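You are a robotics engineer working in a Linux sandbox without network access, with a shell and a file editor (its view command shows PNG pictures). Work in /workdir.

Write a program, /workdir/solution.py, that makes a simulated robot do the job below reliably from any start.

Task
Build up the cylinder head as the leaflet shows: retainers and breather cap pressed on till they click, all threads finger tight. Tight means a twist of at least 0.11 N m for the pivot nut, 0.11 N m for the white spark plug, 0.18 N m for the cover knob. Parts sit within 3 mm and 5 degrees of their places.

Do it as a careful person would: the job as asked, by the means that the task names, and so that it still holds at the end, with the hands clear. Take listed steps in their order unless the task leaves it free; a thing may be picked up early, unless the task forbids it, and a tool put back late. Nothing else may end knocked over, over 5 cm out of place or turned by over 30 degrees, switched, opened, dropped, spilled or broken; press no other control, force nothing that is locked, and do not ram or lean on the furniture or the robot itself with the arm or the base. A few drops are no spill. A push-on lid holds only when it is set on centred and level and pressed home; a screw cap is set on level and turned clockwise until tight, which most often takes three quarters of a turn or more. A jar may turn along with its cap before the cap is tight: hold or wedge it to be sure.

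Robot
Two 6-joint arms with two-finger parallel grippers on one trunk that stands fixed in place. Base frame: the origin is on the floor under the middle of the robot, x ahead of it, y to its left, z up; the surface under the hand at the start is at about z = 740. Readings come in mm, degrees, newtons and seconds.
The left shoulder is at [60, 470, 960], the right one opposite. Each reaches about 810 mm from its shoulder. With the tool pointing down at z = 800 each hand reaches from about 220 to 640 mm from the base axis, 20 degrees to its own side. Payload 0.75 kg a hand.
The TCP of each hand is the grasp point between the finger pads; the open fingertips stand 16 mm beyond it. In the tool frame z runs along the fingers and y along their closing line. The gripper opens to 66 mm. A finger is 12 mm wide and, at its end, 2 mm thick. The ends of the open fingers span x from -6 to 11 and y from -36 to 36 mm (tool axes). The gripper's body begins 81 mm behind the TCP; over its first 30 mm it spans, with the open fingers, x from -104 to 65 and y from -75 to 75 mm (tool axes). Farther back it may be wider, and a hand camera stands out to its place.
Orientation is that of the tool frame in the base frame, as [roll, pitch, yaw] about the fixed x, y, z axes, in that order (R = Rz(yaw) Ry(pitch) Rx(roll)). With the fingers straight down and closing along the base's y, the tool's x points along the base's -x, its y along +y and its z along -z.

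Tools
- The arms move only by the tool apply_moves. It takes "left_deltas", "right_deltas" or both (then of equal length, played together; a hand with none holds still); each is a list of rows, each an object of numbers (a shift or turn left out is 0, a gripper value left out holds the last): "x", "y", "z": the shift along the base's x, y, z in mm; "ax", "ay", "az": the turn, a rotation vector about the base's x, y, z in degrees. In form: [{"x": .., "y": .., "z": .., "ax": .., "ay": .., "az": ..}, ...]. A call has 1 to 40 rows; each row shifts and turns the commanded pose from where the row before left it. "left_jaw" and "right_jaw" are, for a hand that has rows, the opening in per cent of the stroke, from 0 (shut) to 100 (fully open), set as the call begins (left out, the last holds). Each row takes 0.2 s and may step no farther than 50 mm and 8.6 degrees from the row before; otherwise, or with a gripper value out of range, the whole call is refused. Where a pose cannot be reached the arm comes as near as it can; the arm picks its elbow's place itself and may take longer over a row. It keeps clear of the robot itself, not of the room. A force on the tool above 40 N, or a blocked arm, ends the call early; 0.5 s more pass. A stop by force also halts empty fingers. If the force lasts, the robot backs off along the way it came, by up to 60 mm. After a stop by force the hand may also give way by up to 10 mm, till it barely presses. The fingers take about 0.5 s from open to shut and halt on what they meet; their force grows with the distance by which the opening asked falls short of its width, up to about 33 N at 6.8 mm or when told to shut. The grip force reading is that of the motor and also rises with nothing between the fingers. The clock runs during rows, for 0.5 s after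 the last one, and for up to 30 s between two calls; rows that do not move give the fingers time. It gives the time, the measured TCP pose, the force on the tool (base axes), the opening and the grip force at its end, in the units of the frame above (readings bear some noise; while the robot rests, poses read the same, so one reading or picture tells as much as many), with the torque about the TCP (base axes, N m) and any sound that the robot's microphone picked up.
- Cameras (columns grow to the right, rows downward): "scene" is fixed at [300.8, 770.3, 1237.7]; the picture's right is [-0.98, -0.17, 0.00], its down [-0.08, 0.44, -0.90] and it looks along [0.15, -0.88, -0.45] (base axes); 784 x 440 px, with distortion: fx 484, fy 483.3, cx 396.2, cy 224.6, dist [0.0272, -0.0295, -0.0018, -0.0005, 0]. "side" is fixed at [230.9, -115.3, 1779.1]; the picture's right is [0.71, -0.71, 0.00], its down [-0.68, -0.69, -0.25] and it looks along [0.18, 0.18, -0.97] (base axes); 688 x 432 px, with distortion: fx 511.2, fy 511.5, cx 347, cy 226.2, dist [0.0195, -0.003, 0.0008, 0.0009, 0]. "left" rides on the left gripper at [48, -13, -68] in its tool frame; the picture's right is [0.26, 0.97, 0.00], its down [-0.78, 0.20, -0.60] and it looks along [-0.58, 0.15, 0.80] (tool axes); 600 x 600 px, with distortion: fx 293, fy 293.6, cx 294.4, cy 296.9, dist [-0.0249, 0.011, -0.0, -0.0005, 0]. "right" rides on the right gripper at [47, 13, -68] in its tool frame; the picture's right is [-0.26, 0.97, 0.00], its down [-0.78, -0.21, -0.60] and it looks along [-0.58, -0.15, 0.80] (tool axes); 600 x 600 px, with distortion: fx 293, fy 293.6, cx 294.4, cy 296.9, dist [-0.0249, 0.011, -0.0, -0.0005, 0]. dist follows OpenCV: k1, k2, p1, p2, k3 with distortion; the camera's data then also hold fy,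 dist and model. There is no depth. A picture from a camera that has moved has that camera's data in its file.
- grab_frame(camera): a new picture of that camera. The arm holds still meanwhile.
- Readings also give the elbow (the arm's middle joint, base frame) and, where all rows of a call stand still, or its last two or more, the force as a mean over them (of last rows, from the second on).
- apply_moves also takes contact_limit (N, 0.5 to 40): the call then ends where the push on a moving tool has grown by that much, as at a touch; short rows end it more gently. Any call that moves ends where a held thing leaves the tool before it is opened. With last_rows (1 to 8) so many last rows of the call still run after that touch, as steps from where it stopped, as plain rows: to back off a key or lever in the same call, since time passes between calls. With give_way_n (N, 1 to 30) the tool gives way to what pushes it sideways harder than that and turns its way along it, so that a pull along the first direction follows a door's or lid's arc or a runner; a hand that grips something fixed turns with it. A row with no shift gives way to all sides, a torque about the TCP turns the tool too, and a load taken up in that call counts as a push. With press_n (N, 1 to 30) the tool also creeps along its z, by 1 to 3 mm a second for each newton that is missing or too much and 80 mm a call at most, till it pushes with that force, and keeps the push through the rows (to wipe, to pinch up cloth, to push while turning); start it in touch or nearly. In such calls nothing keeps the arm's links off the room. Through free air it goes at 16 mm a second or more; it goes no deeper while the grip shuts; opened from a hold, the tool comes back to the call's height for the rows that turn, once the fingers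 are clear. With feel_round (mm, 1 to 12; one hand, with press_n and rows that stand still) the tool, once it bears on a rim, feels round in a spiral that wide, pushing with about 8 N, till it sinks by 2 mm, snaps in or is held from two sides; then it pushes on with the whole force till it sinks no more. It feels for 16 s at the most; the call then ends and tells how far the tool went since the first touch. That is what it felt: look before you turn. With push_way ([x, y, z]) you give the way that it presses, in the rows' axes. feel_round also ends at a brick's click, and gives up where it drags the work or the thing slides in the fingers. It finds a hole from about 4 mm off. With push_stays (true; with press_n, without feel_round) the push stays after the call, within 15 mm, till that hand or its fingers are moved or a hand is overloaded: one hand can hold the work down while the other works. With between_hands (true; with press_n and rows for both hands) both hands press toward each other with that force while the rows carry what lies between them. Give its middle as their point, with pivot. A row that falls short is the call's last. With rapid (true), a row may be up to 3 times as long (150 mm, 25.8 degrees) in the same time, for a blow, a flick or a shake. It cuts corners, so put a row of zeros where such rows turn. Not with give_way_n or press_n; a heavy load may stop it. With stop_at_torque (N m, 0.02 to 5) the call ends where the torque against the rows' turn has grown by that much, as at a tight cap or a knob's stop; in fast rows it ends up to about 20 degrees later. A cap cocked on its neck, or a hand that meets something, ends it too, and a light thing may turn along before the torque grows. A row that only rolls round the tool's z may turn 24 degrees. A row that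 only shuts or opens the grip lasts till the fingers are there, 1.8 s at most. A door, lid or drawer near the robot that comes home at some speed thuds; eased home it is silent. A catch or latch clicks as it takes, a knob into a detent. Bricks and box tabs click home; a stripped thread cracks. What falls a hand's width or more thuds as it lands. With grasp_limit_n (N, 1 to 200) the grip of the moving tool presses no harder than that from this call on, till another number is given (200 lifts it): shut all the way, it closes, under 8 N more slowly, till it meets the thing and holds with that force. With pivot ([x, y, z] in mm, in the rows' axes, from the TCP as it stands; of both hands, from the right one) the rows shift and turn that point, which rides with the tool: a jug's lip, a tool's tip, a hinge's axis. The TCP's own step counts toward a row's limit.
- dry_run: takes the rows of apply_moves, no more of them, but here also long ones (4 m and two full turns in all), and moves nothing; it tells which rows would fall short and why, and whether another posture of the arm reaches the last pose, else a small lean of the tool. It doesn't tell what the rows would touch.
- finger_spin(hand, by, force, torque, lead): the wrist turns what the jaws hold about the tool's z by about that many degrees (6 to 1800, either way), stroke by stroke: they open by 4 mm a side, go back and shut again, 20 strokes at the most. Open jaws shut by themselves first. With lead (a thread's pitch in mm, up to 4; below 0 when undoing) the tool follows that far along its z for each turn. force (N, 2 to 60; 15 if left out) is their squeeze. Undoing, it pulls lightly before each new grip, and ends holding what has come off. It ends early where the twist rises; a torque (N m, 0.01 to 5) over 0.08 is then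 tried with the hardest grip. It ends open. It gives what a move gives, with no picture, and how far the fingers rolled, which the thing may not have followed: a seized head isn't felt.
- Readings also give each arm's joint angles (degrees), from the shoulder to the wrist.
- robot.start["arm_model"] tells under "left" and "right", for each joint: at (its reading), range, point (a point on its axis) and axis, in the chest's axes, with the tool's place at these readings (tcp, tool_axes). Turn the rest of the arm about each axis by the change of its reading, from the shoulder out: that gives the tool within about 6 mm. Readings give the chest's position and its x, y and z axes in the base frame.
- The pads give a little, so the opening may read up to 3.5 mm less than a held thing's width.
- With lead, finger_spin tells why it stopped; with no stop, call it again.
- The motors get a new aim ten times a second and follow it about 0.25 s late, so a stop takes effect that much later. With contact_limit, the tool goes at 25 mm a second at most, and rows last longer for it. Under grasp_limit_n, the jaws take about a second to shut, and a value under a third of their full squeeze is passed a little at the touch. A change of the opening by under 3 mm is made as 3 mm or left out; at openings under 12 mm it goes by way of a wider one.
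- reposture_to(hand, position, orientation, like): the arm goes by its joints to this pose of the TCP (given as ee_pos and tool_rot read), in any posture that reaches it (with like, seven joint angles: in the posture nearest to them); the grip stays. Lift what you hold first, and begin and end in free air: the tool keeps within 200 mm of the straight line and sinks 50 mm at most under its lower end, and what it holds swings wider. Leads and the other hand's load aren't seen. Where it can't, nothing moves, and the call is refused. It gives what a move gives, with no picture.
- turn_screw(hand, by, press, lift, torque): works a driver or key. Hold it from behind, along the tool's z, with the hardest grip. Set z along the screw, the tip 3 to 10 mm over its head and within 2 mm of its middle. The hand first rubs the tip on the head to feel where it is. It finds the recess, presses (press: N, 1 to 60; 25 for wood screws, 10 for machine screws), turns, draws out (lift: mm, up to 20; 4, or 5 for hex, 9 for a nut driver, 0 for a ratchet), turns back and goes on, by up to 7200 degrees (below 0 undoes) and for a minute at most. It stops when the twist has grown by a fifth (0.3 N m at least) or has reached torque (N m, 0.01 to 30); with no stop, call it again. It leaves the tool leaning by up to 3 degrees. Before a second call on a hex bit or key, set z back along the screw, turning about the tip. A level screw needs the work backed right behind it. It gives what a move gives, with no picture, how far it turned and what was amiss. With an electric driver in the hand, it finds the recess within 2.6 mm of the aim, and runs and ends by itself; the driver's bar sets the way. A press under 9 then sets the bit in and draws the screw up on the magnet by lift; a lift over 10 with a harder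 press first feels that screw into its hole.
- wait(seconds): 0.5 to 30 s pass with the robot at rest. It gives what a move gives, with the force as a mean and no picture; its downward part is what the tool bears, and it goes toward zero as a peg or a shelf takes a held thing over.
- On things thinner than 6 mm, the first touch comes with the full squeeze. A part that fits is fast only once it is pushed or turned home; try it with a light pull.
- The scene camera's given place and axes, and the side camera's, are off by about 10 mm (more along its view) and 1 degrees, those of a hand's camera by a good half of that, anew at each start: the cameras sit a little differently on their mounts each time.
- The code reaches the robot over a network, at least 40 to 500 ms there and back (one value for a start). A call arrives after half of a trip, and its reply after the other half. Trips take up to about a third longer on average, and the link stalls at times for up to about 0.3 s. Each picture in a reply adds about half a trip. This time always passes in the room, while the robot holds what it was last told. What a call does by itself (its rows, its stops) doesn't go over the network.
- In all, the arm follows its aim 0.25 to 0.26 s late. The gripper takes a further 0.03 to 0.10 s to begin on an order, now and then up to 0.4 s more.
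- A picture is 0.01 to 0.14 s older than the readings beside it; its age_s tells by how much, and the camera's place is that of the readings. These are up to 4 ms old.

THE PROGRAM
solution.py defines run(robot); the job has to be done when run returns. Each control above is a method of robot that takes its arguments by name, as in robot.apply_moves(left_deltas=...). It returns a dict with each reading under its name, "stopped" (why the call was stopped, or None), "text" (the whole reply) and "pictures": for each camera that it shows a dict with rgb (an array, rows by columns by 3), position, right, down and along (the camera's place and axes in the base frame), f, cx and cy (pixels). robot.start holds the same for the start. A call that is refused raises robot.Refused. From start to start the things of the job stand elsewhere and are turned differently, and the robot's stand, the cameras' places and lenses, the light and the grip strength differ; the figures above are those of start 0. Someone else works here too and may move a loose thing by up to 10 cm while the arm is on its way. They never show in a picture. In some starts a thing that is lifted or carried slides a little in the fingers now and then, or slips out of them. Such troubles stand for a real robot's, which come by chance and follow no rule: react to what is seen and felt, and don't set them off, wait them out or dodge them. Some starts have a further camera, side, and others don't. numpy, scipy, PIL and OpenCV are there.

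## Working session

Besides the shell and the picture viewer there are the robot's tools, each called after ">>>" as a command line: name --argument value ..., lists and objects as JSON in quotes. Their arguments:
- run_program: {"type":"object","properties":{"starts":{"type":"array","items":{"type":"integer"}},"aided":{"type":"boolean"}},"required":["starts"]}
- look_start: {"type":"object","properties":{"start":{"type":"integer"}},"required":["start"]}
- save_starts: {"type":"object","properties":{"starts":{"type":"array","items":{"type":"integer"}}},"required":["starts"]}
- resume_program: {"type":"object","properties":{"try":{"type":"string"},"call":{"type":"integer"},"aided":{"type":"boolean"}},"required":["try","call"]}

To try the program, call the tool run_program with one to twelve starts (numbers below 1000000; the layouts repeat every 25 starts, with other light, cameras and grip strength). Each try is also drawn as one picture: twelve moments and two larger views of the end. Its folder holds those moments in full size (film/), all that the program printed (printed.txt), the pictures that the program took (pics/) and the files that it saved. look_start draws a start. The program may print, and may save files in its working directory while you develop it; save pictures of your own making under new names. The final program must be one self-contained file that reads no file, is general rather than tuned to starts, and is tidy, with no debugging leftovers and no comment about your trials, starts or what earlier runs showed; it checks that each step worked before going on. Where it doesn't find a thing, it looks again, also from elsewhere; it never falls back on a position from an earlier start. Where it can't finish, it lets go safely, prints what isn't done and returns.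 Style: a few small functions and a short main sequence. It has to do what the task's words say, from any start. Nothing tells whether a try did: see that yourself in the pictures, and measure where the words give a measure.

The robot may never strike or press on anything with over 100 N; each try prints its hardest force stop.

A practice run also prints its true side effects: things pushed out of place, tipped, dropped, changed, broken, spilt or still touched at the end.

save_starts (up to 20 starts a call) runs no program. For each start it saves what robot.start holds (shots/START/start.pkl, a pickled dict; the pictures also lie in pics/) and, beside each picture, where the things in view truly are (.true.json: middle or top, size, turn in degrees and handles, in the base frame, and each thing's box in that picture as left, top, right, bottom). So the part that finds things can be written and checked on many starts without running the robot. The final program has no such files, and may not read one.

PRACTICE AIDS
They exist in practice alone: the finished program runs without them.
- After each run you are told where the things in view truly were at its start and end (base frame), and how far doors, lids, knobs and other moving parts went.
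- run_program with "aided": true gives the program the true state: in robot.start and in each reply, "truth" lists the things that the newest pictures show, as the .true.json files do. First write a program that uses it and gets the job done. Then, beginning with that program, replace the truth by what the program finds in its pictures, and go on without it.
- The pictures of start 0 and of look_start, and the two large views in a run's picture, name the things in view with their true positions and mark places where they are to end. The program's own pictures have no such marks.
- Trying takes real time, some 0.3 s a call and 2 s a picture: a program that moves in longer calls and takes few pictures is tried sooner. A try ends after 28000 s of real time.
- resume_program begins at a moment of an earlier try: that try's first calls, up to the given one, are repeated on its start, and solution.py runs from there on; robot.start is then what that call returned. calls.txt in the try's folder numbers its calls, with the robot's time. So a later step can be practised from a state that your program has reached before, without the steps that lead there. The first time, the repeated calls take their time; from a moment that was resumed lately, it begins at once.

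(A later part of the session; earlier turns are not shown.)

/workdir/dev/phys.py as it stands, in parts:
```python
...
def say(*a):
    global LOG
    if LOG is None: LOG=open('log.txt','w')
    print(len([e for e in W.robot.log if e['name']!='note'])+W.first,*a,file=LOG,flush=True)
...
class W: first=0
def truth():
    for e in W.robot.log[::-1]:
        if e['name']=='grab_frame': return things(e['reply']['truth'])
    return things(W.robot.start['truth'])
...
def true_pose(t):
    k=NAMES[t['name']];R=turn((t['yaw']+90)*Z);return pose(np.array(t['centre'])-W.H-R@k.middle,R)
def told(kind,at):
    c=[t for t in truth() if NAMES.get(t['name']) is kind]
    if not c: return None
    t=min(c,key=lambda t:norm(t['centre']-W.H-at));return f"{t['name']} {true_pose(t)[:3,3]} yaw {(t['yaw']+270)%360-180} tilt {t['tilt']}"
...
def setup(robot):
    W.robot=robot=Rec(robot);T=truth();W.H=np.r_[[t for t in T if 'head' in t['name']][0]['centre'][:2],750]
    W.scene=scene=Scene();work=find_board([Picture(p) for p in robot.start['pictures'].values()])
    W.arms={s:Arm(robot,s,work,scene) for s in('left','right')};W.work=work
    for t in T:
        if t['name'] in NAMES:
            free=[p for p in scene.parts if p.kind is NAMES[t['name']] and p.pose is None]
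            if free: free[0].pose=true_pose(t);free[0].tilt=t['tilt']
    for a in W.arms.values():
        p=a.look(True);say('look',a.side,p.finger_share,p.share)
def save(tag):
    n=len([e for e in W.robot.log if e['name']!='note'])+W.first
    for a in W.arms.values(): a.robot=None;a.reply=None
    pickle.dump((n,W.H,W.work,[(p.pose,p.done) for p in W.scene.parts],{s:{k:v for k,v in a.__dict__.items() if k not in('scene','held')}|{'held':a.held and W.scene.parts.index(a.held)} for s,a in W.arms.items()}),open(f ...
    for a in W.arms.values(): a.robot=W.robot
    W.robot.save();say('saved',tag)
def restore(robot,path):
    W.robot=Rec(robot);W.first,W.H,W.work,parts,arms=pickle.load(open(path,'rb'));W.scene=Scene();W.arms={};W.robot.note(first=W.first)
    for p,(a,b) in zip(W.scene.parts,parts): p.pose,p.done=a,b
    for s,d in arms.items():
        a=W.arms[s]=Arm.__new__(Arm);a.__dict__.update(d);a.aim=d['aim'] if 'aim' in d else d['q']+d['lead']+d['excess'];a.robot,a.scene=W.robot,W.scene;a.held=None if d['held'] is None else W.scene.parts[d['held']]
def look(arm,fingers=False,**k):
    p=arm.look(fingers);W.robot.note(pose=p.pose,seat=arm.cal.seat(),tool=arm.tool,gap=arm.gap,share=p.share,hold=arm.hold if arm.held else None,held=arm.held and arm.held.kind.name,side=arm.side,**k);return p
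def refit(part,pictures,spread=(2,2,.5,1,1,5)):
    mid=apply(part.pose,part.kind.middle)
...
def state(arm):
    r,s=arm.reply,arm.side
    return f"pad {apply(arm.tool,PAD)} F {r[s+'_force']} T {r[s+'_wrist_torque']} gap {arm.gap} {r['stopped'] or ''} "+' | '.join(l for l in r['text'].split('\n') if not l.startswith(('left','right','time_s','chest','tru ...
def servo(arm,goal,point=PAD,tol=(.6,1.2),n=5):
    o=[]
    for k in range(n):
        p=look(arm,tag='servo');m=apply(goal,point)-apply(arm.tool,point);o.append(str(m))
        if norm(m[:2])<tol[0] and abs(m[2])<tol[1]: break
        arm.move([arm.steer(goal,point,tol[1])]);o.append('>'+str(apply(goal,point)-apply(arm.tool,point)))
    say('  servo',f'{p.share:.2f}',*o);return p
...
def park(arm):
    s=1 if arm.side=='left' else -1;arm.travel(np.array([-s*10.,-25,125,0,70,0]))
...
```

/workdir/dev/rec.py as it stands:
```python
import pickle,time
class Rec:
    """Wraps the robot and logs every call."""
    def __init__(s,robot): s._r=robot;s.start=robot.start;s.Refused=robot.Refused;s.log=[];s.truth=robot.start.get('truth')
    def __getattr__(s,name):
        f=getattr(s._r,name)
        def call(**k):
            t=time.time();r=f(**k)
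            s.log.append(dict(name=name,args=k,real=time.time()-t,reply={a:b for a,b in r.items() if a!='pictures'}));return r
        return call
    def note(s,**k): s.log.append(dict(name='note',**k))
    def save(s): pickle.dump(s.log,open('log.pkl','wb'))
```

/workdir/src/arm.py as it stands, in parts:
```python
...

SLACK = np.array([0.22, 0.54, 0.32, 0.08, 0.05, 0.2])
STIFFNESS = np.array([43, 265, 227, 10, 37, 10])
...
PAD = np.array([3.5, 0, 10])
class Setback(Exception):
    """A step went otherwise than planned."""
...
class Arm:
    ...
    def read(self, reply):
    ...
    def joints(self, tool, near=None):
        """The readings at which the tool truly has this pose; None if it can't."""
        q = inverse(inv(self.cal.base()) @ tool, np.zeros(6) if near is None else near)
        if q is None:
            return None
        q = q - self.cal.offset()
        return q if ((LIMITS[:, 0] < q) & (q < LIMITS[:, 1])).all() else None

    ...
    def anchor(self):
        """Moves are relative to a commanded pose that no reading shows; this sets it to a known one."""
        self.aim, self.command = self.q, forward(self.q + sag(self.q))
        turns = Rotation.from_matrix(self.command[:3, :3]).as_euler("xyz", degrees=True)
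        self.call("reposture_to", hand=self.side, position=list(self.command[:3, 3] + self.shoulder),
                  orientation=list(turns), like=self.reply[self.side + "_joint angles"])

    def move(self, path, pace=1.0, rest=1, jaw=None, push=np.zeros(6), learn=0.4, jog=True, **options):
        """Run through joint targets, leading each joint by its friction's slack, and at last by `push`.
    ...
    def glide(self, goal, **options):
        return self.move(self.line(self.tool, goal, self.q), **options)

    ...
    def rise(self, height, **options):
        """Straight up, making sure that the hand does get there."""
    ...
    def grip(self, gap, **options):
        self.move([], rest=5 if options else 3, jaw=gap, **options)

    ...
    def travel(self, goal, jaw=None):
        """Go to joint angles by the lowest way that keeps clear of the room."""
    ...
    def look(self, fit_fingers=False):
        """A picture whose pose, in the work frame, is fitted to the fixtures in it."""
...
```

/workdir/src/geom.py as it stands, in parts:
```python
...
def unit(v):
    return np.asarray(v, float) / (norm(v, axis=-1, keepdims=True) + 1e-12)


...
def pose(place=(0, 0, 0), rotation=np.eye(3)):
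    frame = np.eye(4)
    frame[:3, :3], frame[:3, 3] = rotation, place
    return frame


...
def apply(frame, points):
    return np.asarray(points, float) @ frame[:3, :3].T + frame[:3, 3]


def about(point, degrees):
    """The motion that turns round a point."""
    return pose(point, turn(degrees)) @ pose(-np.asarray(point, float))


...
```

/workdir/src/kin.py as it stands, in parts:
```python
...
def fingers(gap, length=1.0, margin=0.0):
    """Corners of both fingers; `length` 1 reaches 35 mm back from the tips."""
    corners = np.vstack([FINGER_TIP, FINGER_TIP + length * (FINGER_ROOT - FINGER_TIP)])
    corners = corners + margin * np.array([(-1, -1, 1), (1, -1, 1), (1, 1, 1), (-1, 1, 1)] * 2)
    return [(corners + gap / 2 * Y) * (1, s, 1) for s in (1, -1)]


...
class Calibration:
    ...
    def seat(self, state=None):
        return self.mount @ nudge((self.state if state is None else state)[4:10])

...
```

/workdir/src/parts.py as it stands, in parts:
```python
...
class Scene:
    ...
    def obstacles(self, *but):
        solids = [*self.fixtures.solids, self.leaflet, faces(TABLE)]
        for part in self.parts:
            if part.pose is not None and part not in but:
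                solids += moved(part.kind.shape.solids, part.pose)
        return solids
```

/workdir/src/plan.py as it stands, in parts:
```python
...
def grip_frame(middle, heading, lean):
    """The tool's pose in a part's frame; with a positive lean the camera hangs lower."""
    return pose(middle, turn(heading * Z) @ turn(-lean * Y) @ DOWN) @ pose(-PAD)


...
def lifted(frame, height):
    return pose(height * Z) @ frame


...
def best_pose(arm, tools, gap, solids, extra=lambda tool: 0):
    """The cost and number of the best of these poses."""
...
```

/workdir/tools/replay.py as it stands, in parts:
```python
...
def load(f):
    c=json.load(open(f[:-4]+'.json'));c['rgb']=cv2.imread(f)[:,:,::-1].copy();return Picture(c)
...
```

```bash
cd /workdir
sed -i 's/SLACK = np.array(\[0.22, 0.54, 0.32, 0.08, 0.05, 0.2\])/SLACK = np.array([0.22, 0.6, 0.42, 0.08, 0.05, 0.17])/' src/arm.py
python - <<'E'
s=open('/workdir/dev/phys.py').read()
s=s.replace("a.aim=d['aim'] if 'aim' in d else d['q']+d['lead']+d['excess'];","a.bias=d.get('bias',np.zeros(6));")
s=s.replace("        p=a.look(True);say('look'","        a.anchor();p=a.look(True);say('look'")
s+='''
def arc(arm,tool,axis,a,b,dz=0):
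    n=int(abs(b-a)/6)+1;path=[];q=arm.q
    for t in np.arange(1,n+1)/n:
        q=arm.joints(lifted(about(axis,(a+(b-a)*t)*Z)@tool,dz*t),q)
        if q is None: raise Setback('arc')
        path.append(q)
    return path
'''
open('/workdir/dev/phys.py','w').write(s)
E
cat > solution.py <<'E'
import sys; sys.path.insert(0,'/workdir/dev')
from phys import *
def run(robot):
    try:
        restore(robot,'/workdir/runs/014_start3/state_8.pkl');L,R=W.arms['left'],W.arms['right'];P=W.scene.parts;arm=L
        L.anchor();look(L);part=P[8];part.pose=pose((18,20,146.5));axis=np.array([18,20,0.])
        z=146.5;heading=64+30+180-360+60
        tool=pose((18,20,z))@grip_frame((0,0,8.5),heading,0);say(arm.joints(tool))
        first=about(axis,60*Z)@tool
        arm.travel(arm.joints(lifted(first,30)),jaw=24);look(arm);arm.glide(lifted(first,8));servo(arm,first,tol=(1,1.2))
        for k in range(16):
            arm.grip(0);g=arm.gap;p0=apply(arm.tool,PAD)
            path=arc(arm,lifted(tool,z-146.5),axis,60,-60,-.5);arm.move(path,learn=0,jog=False);s=state(arm);lag=arm.q-path[-1];look(arm,tag='turn')
            say('stroke',k,g,p0,s,'lag',lag,'|',told(NUT,np.array([18,20,150])))
            z=true_pose(min([t for t in truth() if t['name']=='pivot nut'],key=lambda t:norm(t['centre']-W.H-(18,20,150))))[2,3]
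            arm.grip(22);arm.move(arc(arm,lifted(tool,z-146.5),axis,-60,60),learn=.3)
        arm.rise(50);look(arm);save('tight')
    finally: W.robot.save()
E
```

```text
(no output)
```

>>> resume_program --try "014_start3" --call 307 --aided true

```text
start 3: the program crashed; ended at 335 s after 0 calls; force stops 0; side effects: none; picture: runs/017_start3/film.png
truly, at the start (base frame, mm): valve spring middle [290.0, 207.0, 761.0], turned 69.0 degrees; push rod middle [485.0, 250.0, 797.0], turned -90.0 degrees; rocker arm middle [533.0, 294.0, 756.0], turned -118.0 degrees; valve spring middle [275.0, 22.0, 761.0], turned -178.0 degrees; push rod middle [485.0, 300.0, 797.0], turned -90.0 degrees; rocker arm middle [370.0, 252.0, 757.0], turned -163.0 degrees; cork gasket middle [330.0, -65.0, 760.0], turned -90.0 degrees; rocker cover middle [338.0, -186.0, 783.0], turned 1.0 degrees; spring retainer middle [258.0, 97.0, 754.0], turned 1.0 degrees; pivot nut middle [375.0, 358.0, 757.0], turned 21.0 degrees; spring retainer middle [452.0, 244.0, 754.0], turned -170.0 degrees; pivot nut middle [462.0, 412.0, 757.0], turned 70.0 degrees; white spark plug middle [541.0, -4.0, 751.0], turned -5.0 degrees; cover knob middle [536.0, -147.0, 753.0], turned -127.0 degrees; breather cap middle [553.0, 64.0, 749.0], turned -2.0 degrees; cylinder head middle [405.0, 100.0, 824.0], turned -90.0 degrees
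truly, at the end (base frame, mm): valve spring middle [401.0, 120.0, 857.0], turned 60.0 degrees; push rod middle [447.0, 120.0, 835.0], turned -25.0 degrees; rocker arm middle [533.0, 294.0, 756.0], turned -118.0 degrees; valve spring middle [401.0, 81.0, 857.0], turned -120.0 degrees; push rod middle [555.0, 104.0, 743.0], turned -24.0 degrees; rocker arm middle [425.0, 120.0, 885.0], turned -89.0 degrees; cork gasket middle [330.0, -65.0, 760.0], turned -90.0 degrees; rocker cover middle [338.0, -186.0, 783.0], turned 1.0 degrees; spring retainer middle [401.0, 120.0, 872.0], turned 46.0 degrees; pivot nut middle [423.0, 120.0, 903.0], turned -26.0 degrees; spring retainer middle [401.0, 80.0, 872.0], turned 177.0 degrees; pivot nut middle [462.0, 412.0, 757.0], turned 70.0 degrees; white spark plug middle [542.0, -4.0, 750.0], turned -5.0 degrees; cover knob middle [537.0, -148.0, 754.0], turned -58.0 degrees; breather cap middle [553.0, 55.0, 749.0], turned -95.0 degrees; cylinder head middle [405.0, 100.0, 824.0], turned -90.0 degrees
Traceback (most recent call last):
  File "solution.py", line 6, in run
    L.anchor();look(L);part=P[8];part.pose=pose((18,20,146.5));axis=np.array([18,20,0.])
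    ~~~~~~~~^^
  File "/workdir/src/arm.py", line 74, in anchor
    orientation=list(turns), like=self.reply[self.side + "_joint angles"])
                                  ~~~~~~~~~~^^^^^^^^^^^^^^^^^^^^^^^^^^^^^
TypeError: 'NoneType' object is not subscriptable
```

```bash
cd /workdir; cut -c1-330 $(ls -d runs/* | tail -1)/log.txt
```

```text
cut: runs/017_start3/log.txt: No such file or directory
```

```bash
cd /workdir; python - <<'E'
s=open('/workdir/dev/phys.py').read()
s=s.replace("a.held=None if d['held'] is None else W.scene.parts[d['held']]\n","a.held=None if d['held'] is None else W.scene.parts[d['held']]\n    r=W.robot.wait(seconds=.5)\n    for a in W.arms.values(): a.read(r)\n")
open('/workdir/dev/phys.py','w').write(s)
E
```

```text
(no output)
```

>>> resume_program --try "014_start3" --call 307 --aided true

```text
start 3: the program ran to its end; ended at 568 s after 91 calls; force stops 0; side effects: none; picture: runs/018_start3/film.png
truly, at the start (base frame, mm): valve spring middle [290.0, 207.0, 761.0], turned 69.0 degrees; push rod middle [485.0, 250.0, 797.0], turned -90.0 degrees; rocker arm middle [533.0, 294.0, 756.0], turned -118.0 degrees; valve spring middle [275.0, 22.0, 761.0], turned -178.0 degrees; push rod middle [485.0, 300.0, 797.0], turned -90.0 degrees; rocker arm middle [370.0, 252.0, 757.0], turned -163.0 degrees; cork gasket middle [330.0, -65.0, 760.0], turned -90.0 degrees; rocker cover middle [338.0, -186.0, 783.0], turned 1.0 degrees; spring retainer middle [258.0, 97.0, 754.0], turned 1.0 degrees; pivot nut middle [375.0, 358.0, 757.0], turned 21.0 degrees; spring retainer middle [452.0, 244.0, 754.0], turned -170.0 degrees; pivot nut middle [462.0, 412.0, 757.0], turned 70.0 degrees; white spark plug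 middle [541.0, -4.0, 751.0], turned -5.0 degrees; cover knob middle [536.0, -147.0, 753.0], turned -127.0 degrees; breather cap middle [553.0, 64.0, 749.0], turned -2.0 degrees; cylinder head middle [405.0, 100.0, 824.0], turned -90.0 degrees
truly, at the end (base frame, mm): valve spring middle [401.0, 120.0, 857.0], turned 60.0 degrees; push rod middle [447.0, 121.0, 835.0], turned -25.0 degrees; rocker arm middle [534.0, 294.0, 756.0], turned -119.0 degrees; valve spring middle [401.0, 81.0, 857.0], turned -121.0 degrees; push rod middle [555.0, 104.0, 743.0], turned -24.0 degrees; rocker arm middle [425.0, 121.0, 885.0], turned -89.0 degrees; cork gasket middle [330.0, -65.0, 760.0], turned -90.0 degrees; rocker cover middle [338.0, -186.0, 783.0], turned 1.0 degrees; spring retainer middle [401.0, 121.0, 872.0], turned 46.0 degrees; pivot nut middle [423.0, 121.0, 896.0], turned -144.0 degrees; spring retainer middle [401.0, 81.0, 872.0], turned 177.0 degrees; pivot nut middle [462.0, 412.0, 757.0], turned 70.0 degrees; white spark plug middle [542.0, -4.0, 750.0], turned -5.0 degrees; cover knob middle [536.0, -148.0, 754.0], turned -58.0 degrees; breather cap middle [553.0, 55.0, 749.0], turned -95.0 degrees; cylinder head middle [405.0, 101.0, 824.0], turned -90.0 degrees
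```

```bash
cd /workdir; cut -c1-330 $(ls -d runs/* | tail -1)/log.txt
```

```text
310 [-43.4  33.8  68.   -0.2  79.6 -17.8]
316   servo 0.78 [-0.3  1.3 -7.2] >[ 0.3 -0.6 -0.7] [-0.1 -0.2 -0.9]
319 stroke 0 13.3 [ 18.2  20.2 155.4] pad [ 17.9  19.8 155. ] F [9.7, -10.1, 1.5] T [0.1, 0.25, 0.12] gap 13.3   lag [ 0.  -0.3  0.4 -0.1 -0.4 -0.3] | pivot nut [ 18.   20.  145.5] yaw -55.0 tilt 0
324 stroke 1 13.2 [ 16.5  19.5 153.4] pad [ 18.1  22.3 152.6] F [5.9, -6.9, -0.1] T [0.08, -0.01, 0.09] gap 13.2   lag [ 0.2  0.   0.1 -0.1  0.3 -0.2] | pivot nut [ 18.   20.  145.5] yaw -175.0 tilt 0
329 stroke 2 13.4 [ 16.2  19.3 153.3] pad [ 17.8  22.2 152.9] F [9.1, -9.7, -0.1] T [0.07, -0.09, 0.14] gap 13.4   lag [ 0.2  0.1 -0.  -0.2  0.4 -0.3] | pivot nut [ 18.   20.  144.5] yaw 65.0 tilt 0
334 stroke 3 13.3 [ 16.9  19.8 154.1] pad [ 17.8  21.1 153.7] F [3.8, -3.9, -0.7] T [-0.14, -0.07, 0.18] gap 13.3   lag [ 0.1  0.2 -0.5 -0.2  0.8 -0.8] | pivot nut [ 18.   20.  144.5] yaw -54.0 tilt 0
339 stroke 4 13.2 [ 17.6  20.2 154.4] pad [ 18.1  20.7 154.3] F [7.2, -7.9, 0.0] T [-0.08, 0.02, 0.13] gap 13.2   lag [ 0.2 -0.1 -0.2 -0.3  0.4 -0.5] | pivot nut [ 18.   20.  144.5] yaw -175.0 tilt 0
344 stroke 5 13.4 [ 17.5  20.1 154.5] pad [ 17.8  21.  153.8] F [7.1, -7.4, 0.2] T [-0.08, -0.01, 0.12] gap 13.4   lag [ 0.2  0.  -0.3 -0.3  0.6 -0.5] | pivot nut [ 18.   20.  143.5] yaw 65.0 tilt 0
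349 stroke 6 13.3 [ 18.6  20.6 153.3] pad [ 18.1  19.6 152.8] F [12.2, -12.5, 0.8] T [0.15, 0.14, 0.13] gap 13.3   lag [ 0.1 -0.1 -0.  -0.2 -0.  -0.4] | pivot nut [ 18.   20.  143.5] yaw -54.0 tilt 0
354 stroke 7 13.3 [ 17.4  20.1 153.4] pad [ 17.9  21.1 152.9] F [7.4, -7.3, 0.6] T [-0.15, -0.06, 0.1] gap 13.2   lag [ 0.2  0.  -0.3 -0.3  0.6 -0.5] | pivot nut [ 18.   20.  142.5] yaw -175.0 tilt 0
359 stroke 8 13.4 [ 18.2  20.3 152.5] pad [ 18.  20. 152.] F [8.9, -10.9, 0.0] T [-0.03, 0.11, 0.1] gap 13.3   lag [ 0.1  0.  -0.3 -0.2  0.4 -0.7] | pivot nut [ 18.   20.  142.5] yaw 65.0 tilt 0
364 stroke 9 13.3 [ 17.8  20.3 152.7] pad [ 18.   20.2 152.4] F [7.7, -8.7, 0.1] T [-0.05, -0.04, 0.07] gap 13.3   lag [ 0.1 -0.1 -0.3 -0.1  0.4 -0.5] | pivot nut [ 18.   20.  142.5] yaw -55.0 tilt 0
369 stroke 10 13.2 [ 18.3  20.6 152.3] pad [ 18.   20.3 151.8] F [11.1, -11.9, 0.9] T [0.08, 0.18, 0.14] gap 13.2   lag [ 0.1 -0.2  0.2 -0.2 -0.1 -0.3] | pivot nut [ 18.   20.  141.5] yaw -175.0 tilt 0
374 stroke 11 13.4 [ 18.   20.5 152. ] pad [ 18.   20.4 151.5] F [9.3, -11.2, 0.0] T [0.07, 0.08, 0.08] gap 13.3   lag [ 0.1 -0.1 -0.2 -0.1  0.4 -0.3] | pivot nut [ 18.   21.  141.5] yaw 65.0 tilt 0
379 stroke 12 13.3 [ 17.4  20.2 152. ] pad [ 17.9  21.2 151.5] F [8.3, -8.5, 0.3] T [-0.08, -0.1, 0.14] gap 13.3   lag [ 0.1 -0.1 -0.1 -0.1  0.5 -0.4] | pivot nut [ 18.   21.  140.5] yaw -55.0 tilt 0
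384 stroke 13 13.2 [ 17.7  20.2 150.7] pad [ 17.9  20.7 150.3] F [8.3, -7.5, -0.4] T [-0.12, 0.02, 0.1] gap 13.2   lag [ 0.1 -0.  -0.3 -0.2  0.6 -0.4] | pivot nut [ 18.   21.  140.5] yaw -175.0 tilt 0
389 stroke 14 13.4 [ 17.7  20.4 151.7] pad [ 17.8  20.6 151.4] F [9.8, -11.5, -0.2] T [0.08, 0.17, 0.16] gap 13.3   lag [ 0.1 -0.3 -0.1 -0.2  0.3 -0.6] | pivot nut [ 18.   21.  139.5] yaw 65.0 tilt 0
394 stroke 15 13.3 [ 17.8  20.3 150.8] pad [ 17.7  20.6 150.2] F [7.5, -9.2, 0.7] T [0.02, 0.03, 0.12] gap 13.3   lag [ 0.1 -0.1 -0.3 -0.1  0.6 -0.5] | pivot nut [ 18.   21.  139.5] yaw -54.0 tilt 0
398 saved tight
```

```bash
cd /workdir
cat > solution.py <<'E'
import sys; sys.path.insert(0,'/workdir/dev')
from phys import *
def run(robot):
    try:
        restore(robot,'/workdir/runs/018_start3/state_tight.pkl');L,R=W.arms['left'],W.arms['right'];P=W.scene.parts;arm=L
        look(L);part=P[8];part.pose=pose((18,20,139.5));axis=np.array([18,20,0.])
        z=139.2;heading=64+30+180-360+60
        tool=pose((18,20,z))@grip_frame((0,0,9),heading,0)
        first=about(axis,60*Z)@tool
        arm.glide(lifted(first,8));servo(arm,first,tol=(1,1.2))
        for k in range(6):
            arm.grip(0);g=arm.gap
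            for a in(60,30,0,-30):
                path=arc(arm,tool,axis,a,a-30,0);arm.move(path,learn=0,jog=False);s=state(arm);lag=arm.q-path[-1];look(arm,tag='turn')
                say('stroke',k,a,g,s,'lag',lag[5].round(2),arm.reply['left_gripper_force'],'|',told(NUT,np.array([18,20,150])))
            arm.grip(22);arm.move(arc(arm,tool,axis,-60,60),learn=.3)
        arm.rise(50);look(arm);save('tight')
    finally: W.robot.save()
E
```

```text
(no output)
```

>>> resume_program --try "018_start3" --call 398 --aided true

```text
start 3: the program ran to its end; ended at 684 s after 81 calls; force stops 0; side effects: none; picture: runs/019_start3/film.png
truly, at the start (base frame, mm): valve spring middle [290.0, 207.0, 761.0], turned 69.0 degrees; push rod middle [485.0, 250.0, 797.0], turned -90.0 degrees; rocker arm middle [533.0, 294.0, 756.0], turned -118.0 degrees; valve spring middle [275.0, 22.0, 761.0], turned -178.0 degrees; push rod middle [485.0, 300.0, 797.0], turned -90.0 degrees; rocker arm middle [370.0, 252.0, 757.0], turned -163.0 degrees; cork gasket middle [330.0, -65.0, 760.0], turned -90.0 degrees; rocker cover middle [338.0, -186.0, 783.0], turned 1.0 degrees; spring retainer middle [258.0, 97.0, 754.0], turned 1.0 degrees; pivot nut middle [375.0, 358.0, 757.0], turned 21.0 degrees; spring retainer middle [452.0, 244.0, 754.0], turned -170.0 degrees; pivot nut middle [462.0, 412.0, 757.0], turned 70.0 degrees; white spark plug middle [541.0, -4.0, 751.0], turned -5.0 degrees; cover knob middle [536.0, -147.0, 753.0], turned -127.0 degrees; breather cap middle [553.0, 64.0, 749.0], turned -2.0 degrees; cylinder head middle [405.0, 100.0, 824.0], turned -90.0 degrees
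truly, at the end (base frame, mm): valve spring middle [401.0, 121.0, 857.0], turned 60.0 degrees; push rod middle [447.0, 121.0, 835.0], turned -25.0 degrees; rocker arm middle [535.0, 294.0, 756.0], turned -120.0 degrees; valve spring middle [401.0, 82.0, 857.0], turned -121.0 degrees; push rod middle [555.0, 104.0, 743.0], turned -24.0 degrees; rocker arm middle [425.0, 121.0, 885.0], turned -91.0 degrees; cork gasket middle [330.0, -64.0, 760.0], turned -90.0 degrees; rocker cover middle [338.0, -185.0, 783.0], turned 1.0 degrees; spring retainer middle [401.0, 121.0, 872.0], turned 46.0 degrees; pivot nut middle [423.0, 121.0, 895.0], turned -40.0 degrees; spring retainer middle [401.0, 81.0, 872.0], turned 177.0 degrees; pivot nut middle [462.0, 413.0, 757.0], turned 70.0 degrees; white spark plug middle [542.0, -4.0, 750.0], turned -5.0 degrees; cover knob middle [536.0, -148.0, 754.0], turned -59.0 degrees; breather cap middle [553.0, 55.0, 749.0], turned -95.0 degrees; cylinder head middle [405.0, 101.0, 824.0], turned -90.0 degrees
```

```bash
cd /workdir; cut -c1-330 $(ls -d runs/* | tail -1)/log.txt
```

```text
411   servo 0.79 [ -1.1   0.1 -13.8] >[ 0.4 -1.1 -1.6] [-0.1 -0.8 -1.6] >[ 0.8 -1.4 -0.8] [ 0.3 -1.  -1.1] >[-0.1  0.7 -1.3] [-0.7  1.2 -1.6] >[ 1.4 -1.8 -2.3] [ 1.1 -1.5 -2.1] >[ 1.1 -1.8 -1.4]
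414 stroke 0 60 13.2 pad [ 18.   20.2 149.4] F [-0.7, 0.3, 1.2] T [0.11, 0.21, 0.12] gap 13.2   lag -0.62 25.4 | pivot nut [ 18.   21.  139.5] yaw -85.0 tilt 0
416 stroke 0 30 13.2 pad [ 18.   20.2 149.5] F [-8.7, 6.2, -6.7] T [-0.17, -0.2, 0.15] gap 13.2   lag -0.3 26.1 | pivot nut [ 18.   21.  139.5] yaw -115.0 tilt 0
418 stroke 0 0 13.2 pad [ 17.9  20.5 149.4] F [-2.4, 0.0, -2.2] T [-0.12, 0.16, 0.14] gap 13.2   lag -0.76 26.1 | pivot nut [ 18.   21.  139.5] yaw -145.0 tilt 0
420 stroke 0 -30 13.2 pad [ 18.1  19.9 149.3] F [3.5, -5.0, -3.1] T [-0.19, -0.08, 0.18] gap 13.2   lag -0.87 25.5 | pivot nut [ 18.   21.  139.5] yaw -175.0 tilt 0
425 stroke 1 60 13.4 pad [ 17.8  20.2 149.9] F [-10.9, 9.5, -0.7] T [-0.08, -0.13, 0.1] gap 13.4   lag -0.16 25.7 | pivot nut [ 18.   21.  139.5] yaw 155.0 tilt 0
427 stroke 1 30 13.4 pad [ 17.6  20.4 149.8] F [-2.8, 0.9, 0.3] T [0.05, 0.12, 0.13] gap 13.4   lag -0.63 26.2 | pivot nut [ 18.   21.  138.5] yaw 125.0 tilt 0
429 stroke 1 0 13.4 pad [ 17.7  20.5 149.9] F [5.0, -5.9, 0.8] T [0.07, 0.21, 0.15] gap 13.4   lag -0.46 25.8 | pivot nut [ 18.   21.  138.5] yaw 95.0 tilt 0
431 stroke 1 -30 13.4 pad [ 18.1  20.7 149.7] F [9.0, -10.5, 0.9] T [0.02, 0.22, 0.25] gap 13.4   lag -0.92 26.4 | pivot nut [ 18.   21.  138.5] yaw 65.0 tilt 0
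436 stroke 2 60 13.3 pad [ 18.7  20.3 150.8] F [-0.7, 0.5, 0.8] T [0.12, 0.15, 0.29] gap 14.8   lag -0.75 25.7 | pivot nut [ 18.   21.  138.5] yaw 54.0 tilt 0
438 stroke 2 30 13.3 pad [ 18.1  20.  150.7] F [-5.1, 3.6, 0.4] T [-0.16, -0.14, 0.07] gap 14.2   lag -0.49 26.3 | pivot nut [ 18.   21.  138.5] yaw 54.0 tilt 0
440 stroke 2 0 13.3 pad [ 18.1  20.  151.3] F [0.7, -3.1, -1.5] T [-0.06, 0.1, 0.35] gap 14.8   lag -0.68 25.7 | pivot nut [ 18.   21.  138.5] yaw 53.0 tilt 0
442 stroke 2 -30 13.3 pad [ 18.1  20.8 150.8] F [8.3, -9.4, -0.5] T [0.05, 0.12, 0.08] gap 14.3   lag -0.29 26.1 | pivot nut [ 18.   21.  138.5] yaw 53.0 tilt 0
447 stroke 3 60 14.4 pad [ 19.1  20.7 150.9] F [-4.7, 2.4, -0.4] T [0.02, 0.1, 0.27] gap 14.7   lag -0.84 26.2 | pivot nut [ 18.   21.  138.5] yaw 53.0 tilt 0
449 stroke 3 30 14.4 pad [ 18.3  20.  151.1] F [-8.4, 6.9, -1.5] T [-0.21, -0.15, 0.03] gap 14.3   lag -0.23 26.1 | pivot nut [ 18.   21.  138.5] yaw 52.0 tilt 0
451 stroke 3 0 14.4 pad [ 18.6  19.6 151.6] F [-0.6, -0.8, 1.2] T [-0.08, 0.01, 0.34] gap 14.7   lag -1.05 26.0 | pivot nut [ 18.   21.  138.5] yaw 52.0 tilt 0
453 stroke 3 -30 14.4 pad [ 17.9  20.2 151.1] F [2.5, -3.8, -0.2] T [-0.13, -0.03, 0.09] gap 14.4   lag -0.24 26.3 | pivot nut [ 18.   21.  138.5] yaw 52.0 tilt 0
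458 stroke 4 60 14.5 pad [ 20.   20.5 151.6] F [-10.4, 8.4, -0.7] T [-0.04, -0.12, 0.29] gap 14.7   lag -0.46 25.7 | pivot nut [ 18.   21.  138.5] yaw 51.0 tilt 0
460 stroke 4 30 14.5 pad [ 18.6  20.2 151.4] F [-5.0, 3.5, -0.2] T [-0.23, -0.11, 0.14] gap 14.4   lag -0.28 25.8 | pivot nut [ 18.   21.  138.5] yaw 51.0 tilt 0
462 stroke 4 0 14.5 pad [ 18.8  19.6 152.2] F [-7.4, 6.6, -1.4] T [-0.14, -0.2, 0.32] gap 14.6   lag -0.67 25.7 | pivot nut [ 18.   21.  138.5] yaw 51.0 tilt 0
464 stroke 4 -30 14.5 pad [ 18.1  20.  151.7] F [7.0, -6.7, -0.3] T [0.08, 0.09, 0.1] gap 14.5   lag -0.32 26.1 | pivot nut [ 18.   21.  138.5] yaw 51.0 tilt 0
469 stroke 5 60 14.6 pad [ 19.2  20.4 152.2] F [-10.2, 9.1, 0.3] T [-0.04, -0.15, 0.33] gap 14.6   lag -0.43 25.9 | pivot nut [ 18.   21.  138.5] yaw 50.0 tilt 0
471 stroke 5 30 14.6 pad [ 18.6  19.9 152.7] F [-3.5, 2.6, -0.3] T [-0.25, -0.06, 0.11] gap 14.4   lag -0.58 26.0 | pivot nut [ 18.   21.  138.5] yaw 50.0 tilt 0
473 stroke 5 0 14.6 pad [ 18.5  20.2 153.3] F [-2.0, 1.0, 0.0] T [-0.09, 0.17, 0.37] gap 14.4   lag -0.94 26.0 | pivot nut [ 18.   21.  138.5] yaw 50.0 tilt 0
475 stroke 5 -30 14.6 pad [ 18.2  19.8 152.8] F [1.1, -1.2, -0.5] T [-0.12, -0.05, 0.16] gap 14.4   lag -0.25 26.0 | pivot nut [ 18.   21.  138.5] yaw 50.0 tilt 0
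479 saved tight
```

```bash
cd /workdir
ls shots/0 shots/0/pics; python - <<'E'
import json,glob,numpy as np
for s in range(25):
    T={}
    for f in glob.glob(f'shots/{s}/pics/*.true.json'):
        d=json.load(open(f));d=d['things'] if isinstance(d,dict) else d
        for t in d: T[(t['name'],tuple(t['centre']))]=t
    H=[t for t in T.values() if 'head' in t['name']][0]['centre'];H=np.r_[H[:2],750]
    print(s,H[:2],'; '.join(f"{t['name'].split()[-1]} {(np.array(t['centre'])-H).astype(int).tolist()} t{t.get('tilt')}" for t in T.values() if (t.get('tilt',0)>2 and 'shirt' not in t['name'])))
E
```

```text
shots/0:
pics
start.pkl

shots/0/pics:
000_left.json
000_left.png
000_left.true.json
000_right.json
000_right.png
000_right.true.json
000_scene.json
000_scene.png
000_scene.true.json
000_side.json
000_side.png
000_side.true.json
0 [505.   0.] plug [131, -130, 11] t90; knob [40, -220, 9] t81; cap [120, -234, 9] t90
1 [ 455. -150.] nut [-95, 370, 0] t43; plug [59, -114, 11] t90; knob [126, -77, 5] t71; cap [-1, -112, 9] t90
2 [ 455. -200.] plug [142, -158, 0] t90; knob [135, -74, 5] t71; cap [125, 53, 9] t89
3 [405. 100.] arm [128, 194, 6] t23; plug [136, -104, 1] t90; knob [131, -247, 3] t90; cap [148, -36, -1] t90
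4 [ 505. -150.] plug [113, -167, 11] t90; knob [107, -67, 12] t105; cap [2, -137, 10] t90
5 [ 455. -150.] plug [153, -161, 0] t90; knob [115, -5, 3] t90; cap [44, -168, 9] t90
6 [ 455. -150.] retainer [130, 93, 0] t50; plug [139, -122, 3] t83; knob [122, -212, 3] t90; cap [157, -44, -1] t90
7 [ 455. -100.] cover [94, -333, 32] t9; plug [79, -115, 11] t90; knob [173, -43, -1] t81; cap [148, -140, -1] t90
8 [455. -50.] arm [134, 97, 4] t21; plug [43, -143, 13] t81; knob [114, -225, 3] t90; cap [148, -84, -1] t90
9 [455. -50.] plug [53, -217, 11] t90; knob [148, -158, -1] t80; cap [107, -100, 9] t90
10 [455. -50.] plug [241, -269, 0] t90; knob [180, 22, -1] t81; cap [2, -134, 9] t90
11 [ 405. -200.] plug [145, -7, 0] t99; knob [145, -151, -1] t80; cap [21, -208, 9] t90
12 [ 455. -150.] plug [124, -180, 11] t90; knob [177, 23, -1] t81; cap [121, -142, 9] t90
13 [455.  50.] nut [-36, 391, -3] t180; plug [152, -174, 0] t90; knob [165, 33, -1] t80; cap [25, -215, 9] t90
14 [ 455. -150.] plug [155, -71, 0] t90; knob [114, -156, 9] t81; cap [46, -173, 9] t90
15 [455. -50.] arm [130, 198, 6] t19; plug [-2, -121, 11] t90; knob [131, 7, 5] t71; cap [147, 71, -1] t90
16 [455. -50.] arm [132, 183, 5] t20; plug [48, -190, 11] t90; knob [134, -87, 5] t71; cap [28, -136, 9] t90
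17 [405. 100.] spring [149, 156, -1] t90; arm [130, 211, 5] t21; plug [118, -150, 11] t90; knob [12, -182, 15] t92; cap [143, -113, -1] t90
18 [455.   0.] arm [144, 192, -1] t90; retainer [129, 108, 0] t60; plug [42, -218, 11] t90; knob [109, 24, 10] t100; cap [117, -183, 9] t90
19 [ 455. -250.] arm [134, 192, 1] t43; plug [142, -48, 0] t90; knob [37, -130, 15] t91; cap [116, 50, 9] t90
20 [ 455. -200.] plug [156, -142, 1] t101; knob [177, -96, -1] t80; cap [44, -136, 10] t90
21 [ 405. -100.] plug [21, -217, 12] t85; knob [84, -242, 9] t80; cap [106, -112, 9] t90
22 [ 455. -150.] plug [129, 26, 6] t76; knob [45, -203, 15] t91; cap [147, -132, -1] t90
23 [455.  50.] arm [142, 222, -1] t90; plug [155, -225, 0] t91; knob [22, -135, 9] t81; cap [119, 27, 9] t90
24 [ 455. -150.] spring [154, 185, -1] t90; nut [-150, 385, -2] t90; plug [40, -110, 11] t90; knob [166, -131, -1] t80; cap [120, -178, 9] t90
```

```bash
cd /workdir; cat >> src/plan.py <<'E'


def vantage(arm, point, distance, leans=(0, 12, 24, 36), headings=range(-180, 180, 20)):
    """The cost and the joint angles of a good view of a point, past the fingers."""
    spot = apply(arm.cal.seat(), distance * unit((0, -0.36, 1)))
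    tools = [grip_frame(point, heading, lean) @ pose(PAD - spot) for heading in headings for lean in leans]
    cost, k = best_pose(arm, tools, STROKE, arm.scene.obstacles(), lambda tool: tool[0, 0] + 1)
    return cost, arm.joints(tools[k]) if cost < np.inf else None
E
cat > solution.py <<'E'
import sys; sys.path.insert(0,'/workdir/dev')
from phys import *
def run(robot):
    out=[]
    try:
        setup(robot);A=W.arms
        for p in W.scene.parts: p.pose=None
        for s,sg in(('left',1),('right',-1)):
            if s=='left': park(A['right'])
            else: park(A['left'])
            arm=A[s]
            for x,y in((-90,90),(-90,300),(110,300),(110,90)):
                c,q=vantage(arm,(x,y*sg,0),270)
                if q is None: say('no vantage',s,x,y);continue
                arm.travel(q);p=look(arm,True);say(s,x,y,round(c,1),q,f'{p.share:.2f} {p.finger_share:.2f}',np.array(arm.cal.debug),arm.cal.state[:16])
                out.append(dict(call=len([e for e in W.robot.log if e['name']!='note']),side=s,pose=p.pose,blind=p.blind,share=p.share,truth=truth(),H=W.H))
    finally: W.robot.save();pickle.dump(out,open('survey.pkl','wb'))
E
cat tools/over.py
```

```text
"""over.py run out crop scale cols calls...: pictures with the model drawn (crop round the pads)"""
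import sys; sys.path[:0]=['/workdir/tools','/workdir/dev']
from replay import *
from parts import *
KINDS={k.name:k for k in(SPRING,RETAINER,ROD,ROCKER,NUT,PLUG,GASKET,COVER,KNOB,CAP)}
def entries(run):
    L=pickle.load(open(f'{run}/log.pkl','rb'));fs=[f for f in sorted(glob.glob(run+'/pics/*.png'),key=lambda f:int(f.split('/')[-1].split('_')[0])) if '/000_' not in f]
    first=L[0].get('first',64 if '010' in run else 0)
    G=[k for k,e in enumerate(L) if e['name']=='grab_frame'];fs=fs[len(fs)-len(G):];out={}
    for f,k in zip(fs,G):
        n=L[k+1] if k+1<len(L) and L[k+1]['name']=='note' else {}
        out[first+sum(e['name']!='note' for e in L[:k+1])]=dict(n,f=f,truth=L[k]['reply'].get('truth'))
    return out
if __name__=='__main__':
    run,out,crop,sc,cols=sys.argv[1:6];crop,sc,cols=int(crop),float(sc),int(cols);E=entries(run);ims=[]
    for a in sys.argv[6:]:
        e=E[int(a.rstrip('n'))];p=load(e['f']);p.blind=moved([faces(f) for f in fingers(e['gap'],2.2,.5)],inv(e['seat']))
        im=cv2.resize((255*(p.rgb[:,:,::-1]/255.)**.65).astype(np.uint8),None,fx=sc,fy=sc,interpolation=cv2.INTER_CUBIC)
        if a[-1]!='n':
            draw(p,FIX,inv(e['pose']),im,sc,(0,255,0))
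            if e['held']: draw(p,KINDS[e['held']].shape,inv(e['seat'])@e['hold'],im,sc)
        c=p.pixels(apply(inv(e['seat']),(e['hold'][:3,3]+PAD)/2 if e['held'] else PAD+5*Z));u,v=np.clip(c-crop/2,0,600-crop)
        im=im[int(v*sc):int(v*sc)+int(crop*sc),int(u*sc):int(u*sc)+int(crop*sc)][::-1,::-1].copy();cv2.putText(im,a,(4,14),0,.5,(0,255,255));ims.append(im)
    ims+=[ims[0]*0]*(-len(ims)%cols);cv2.imwrite(out,np.vstack([np.hstack(ims[k:k+cols]) for k in range(0,len(ims),cols)]))
```

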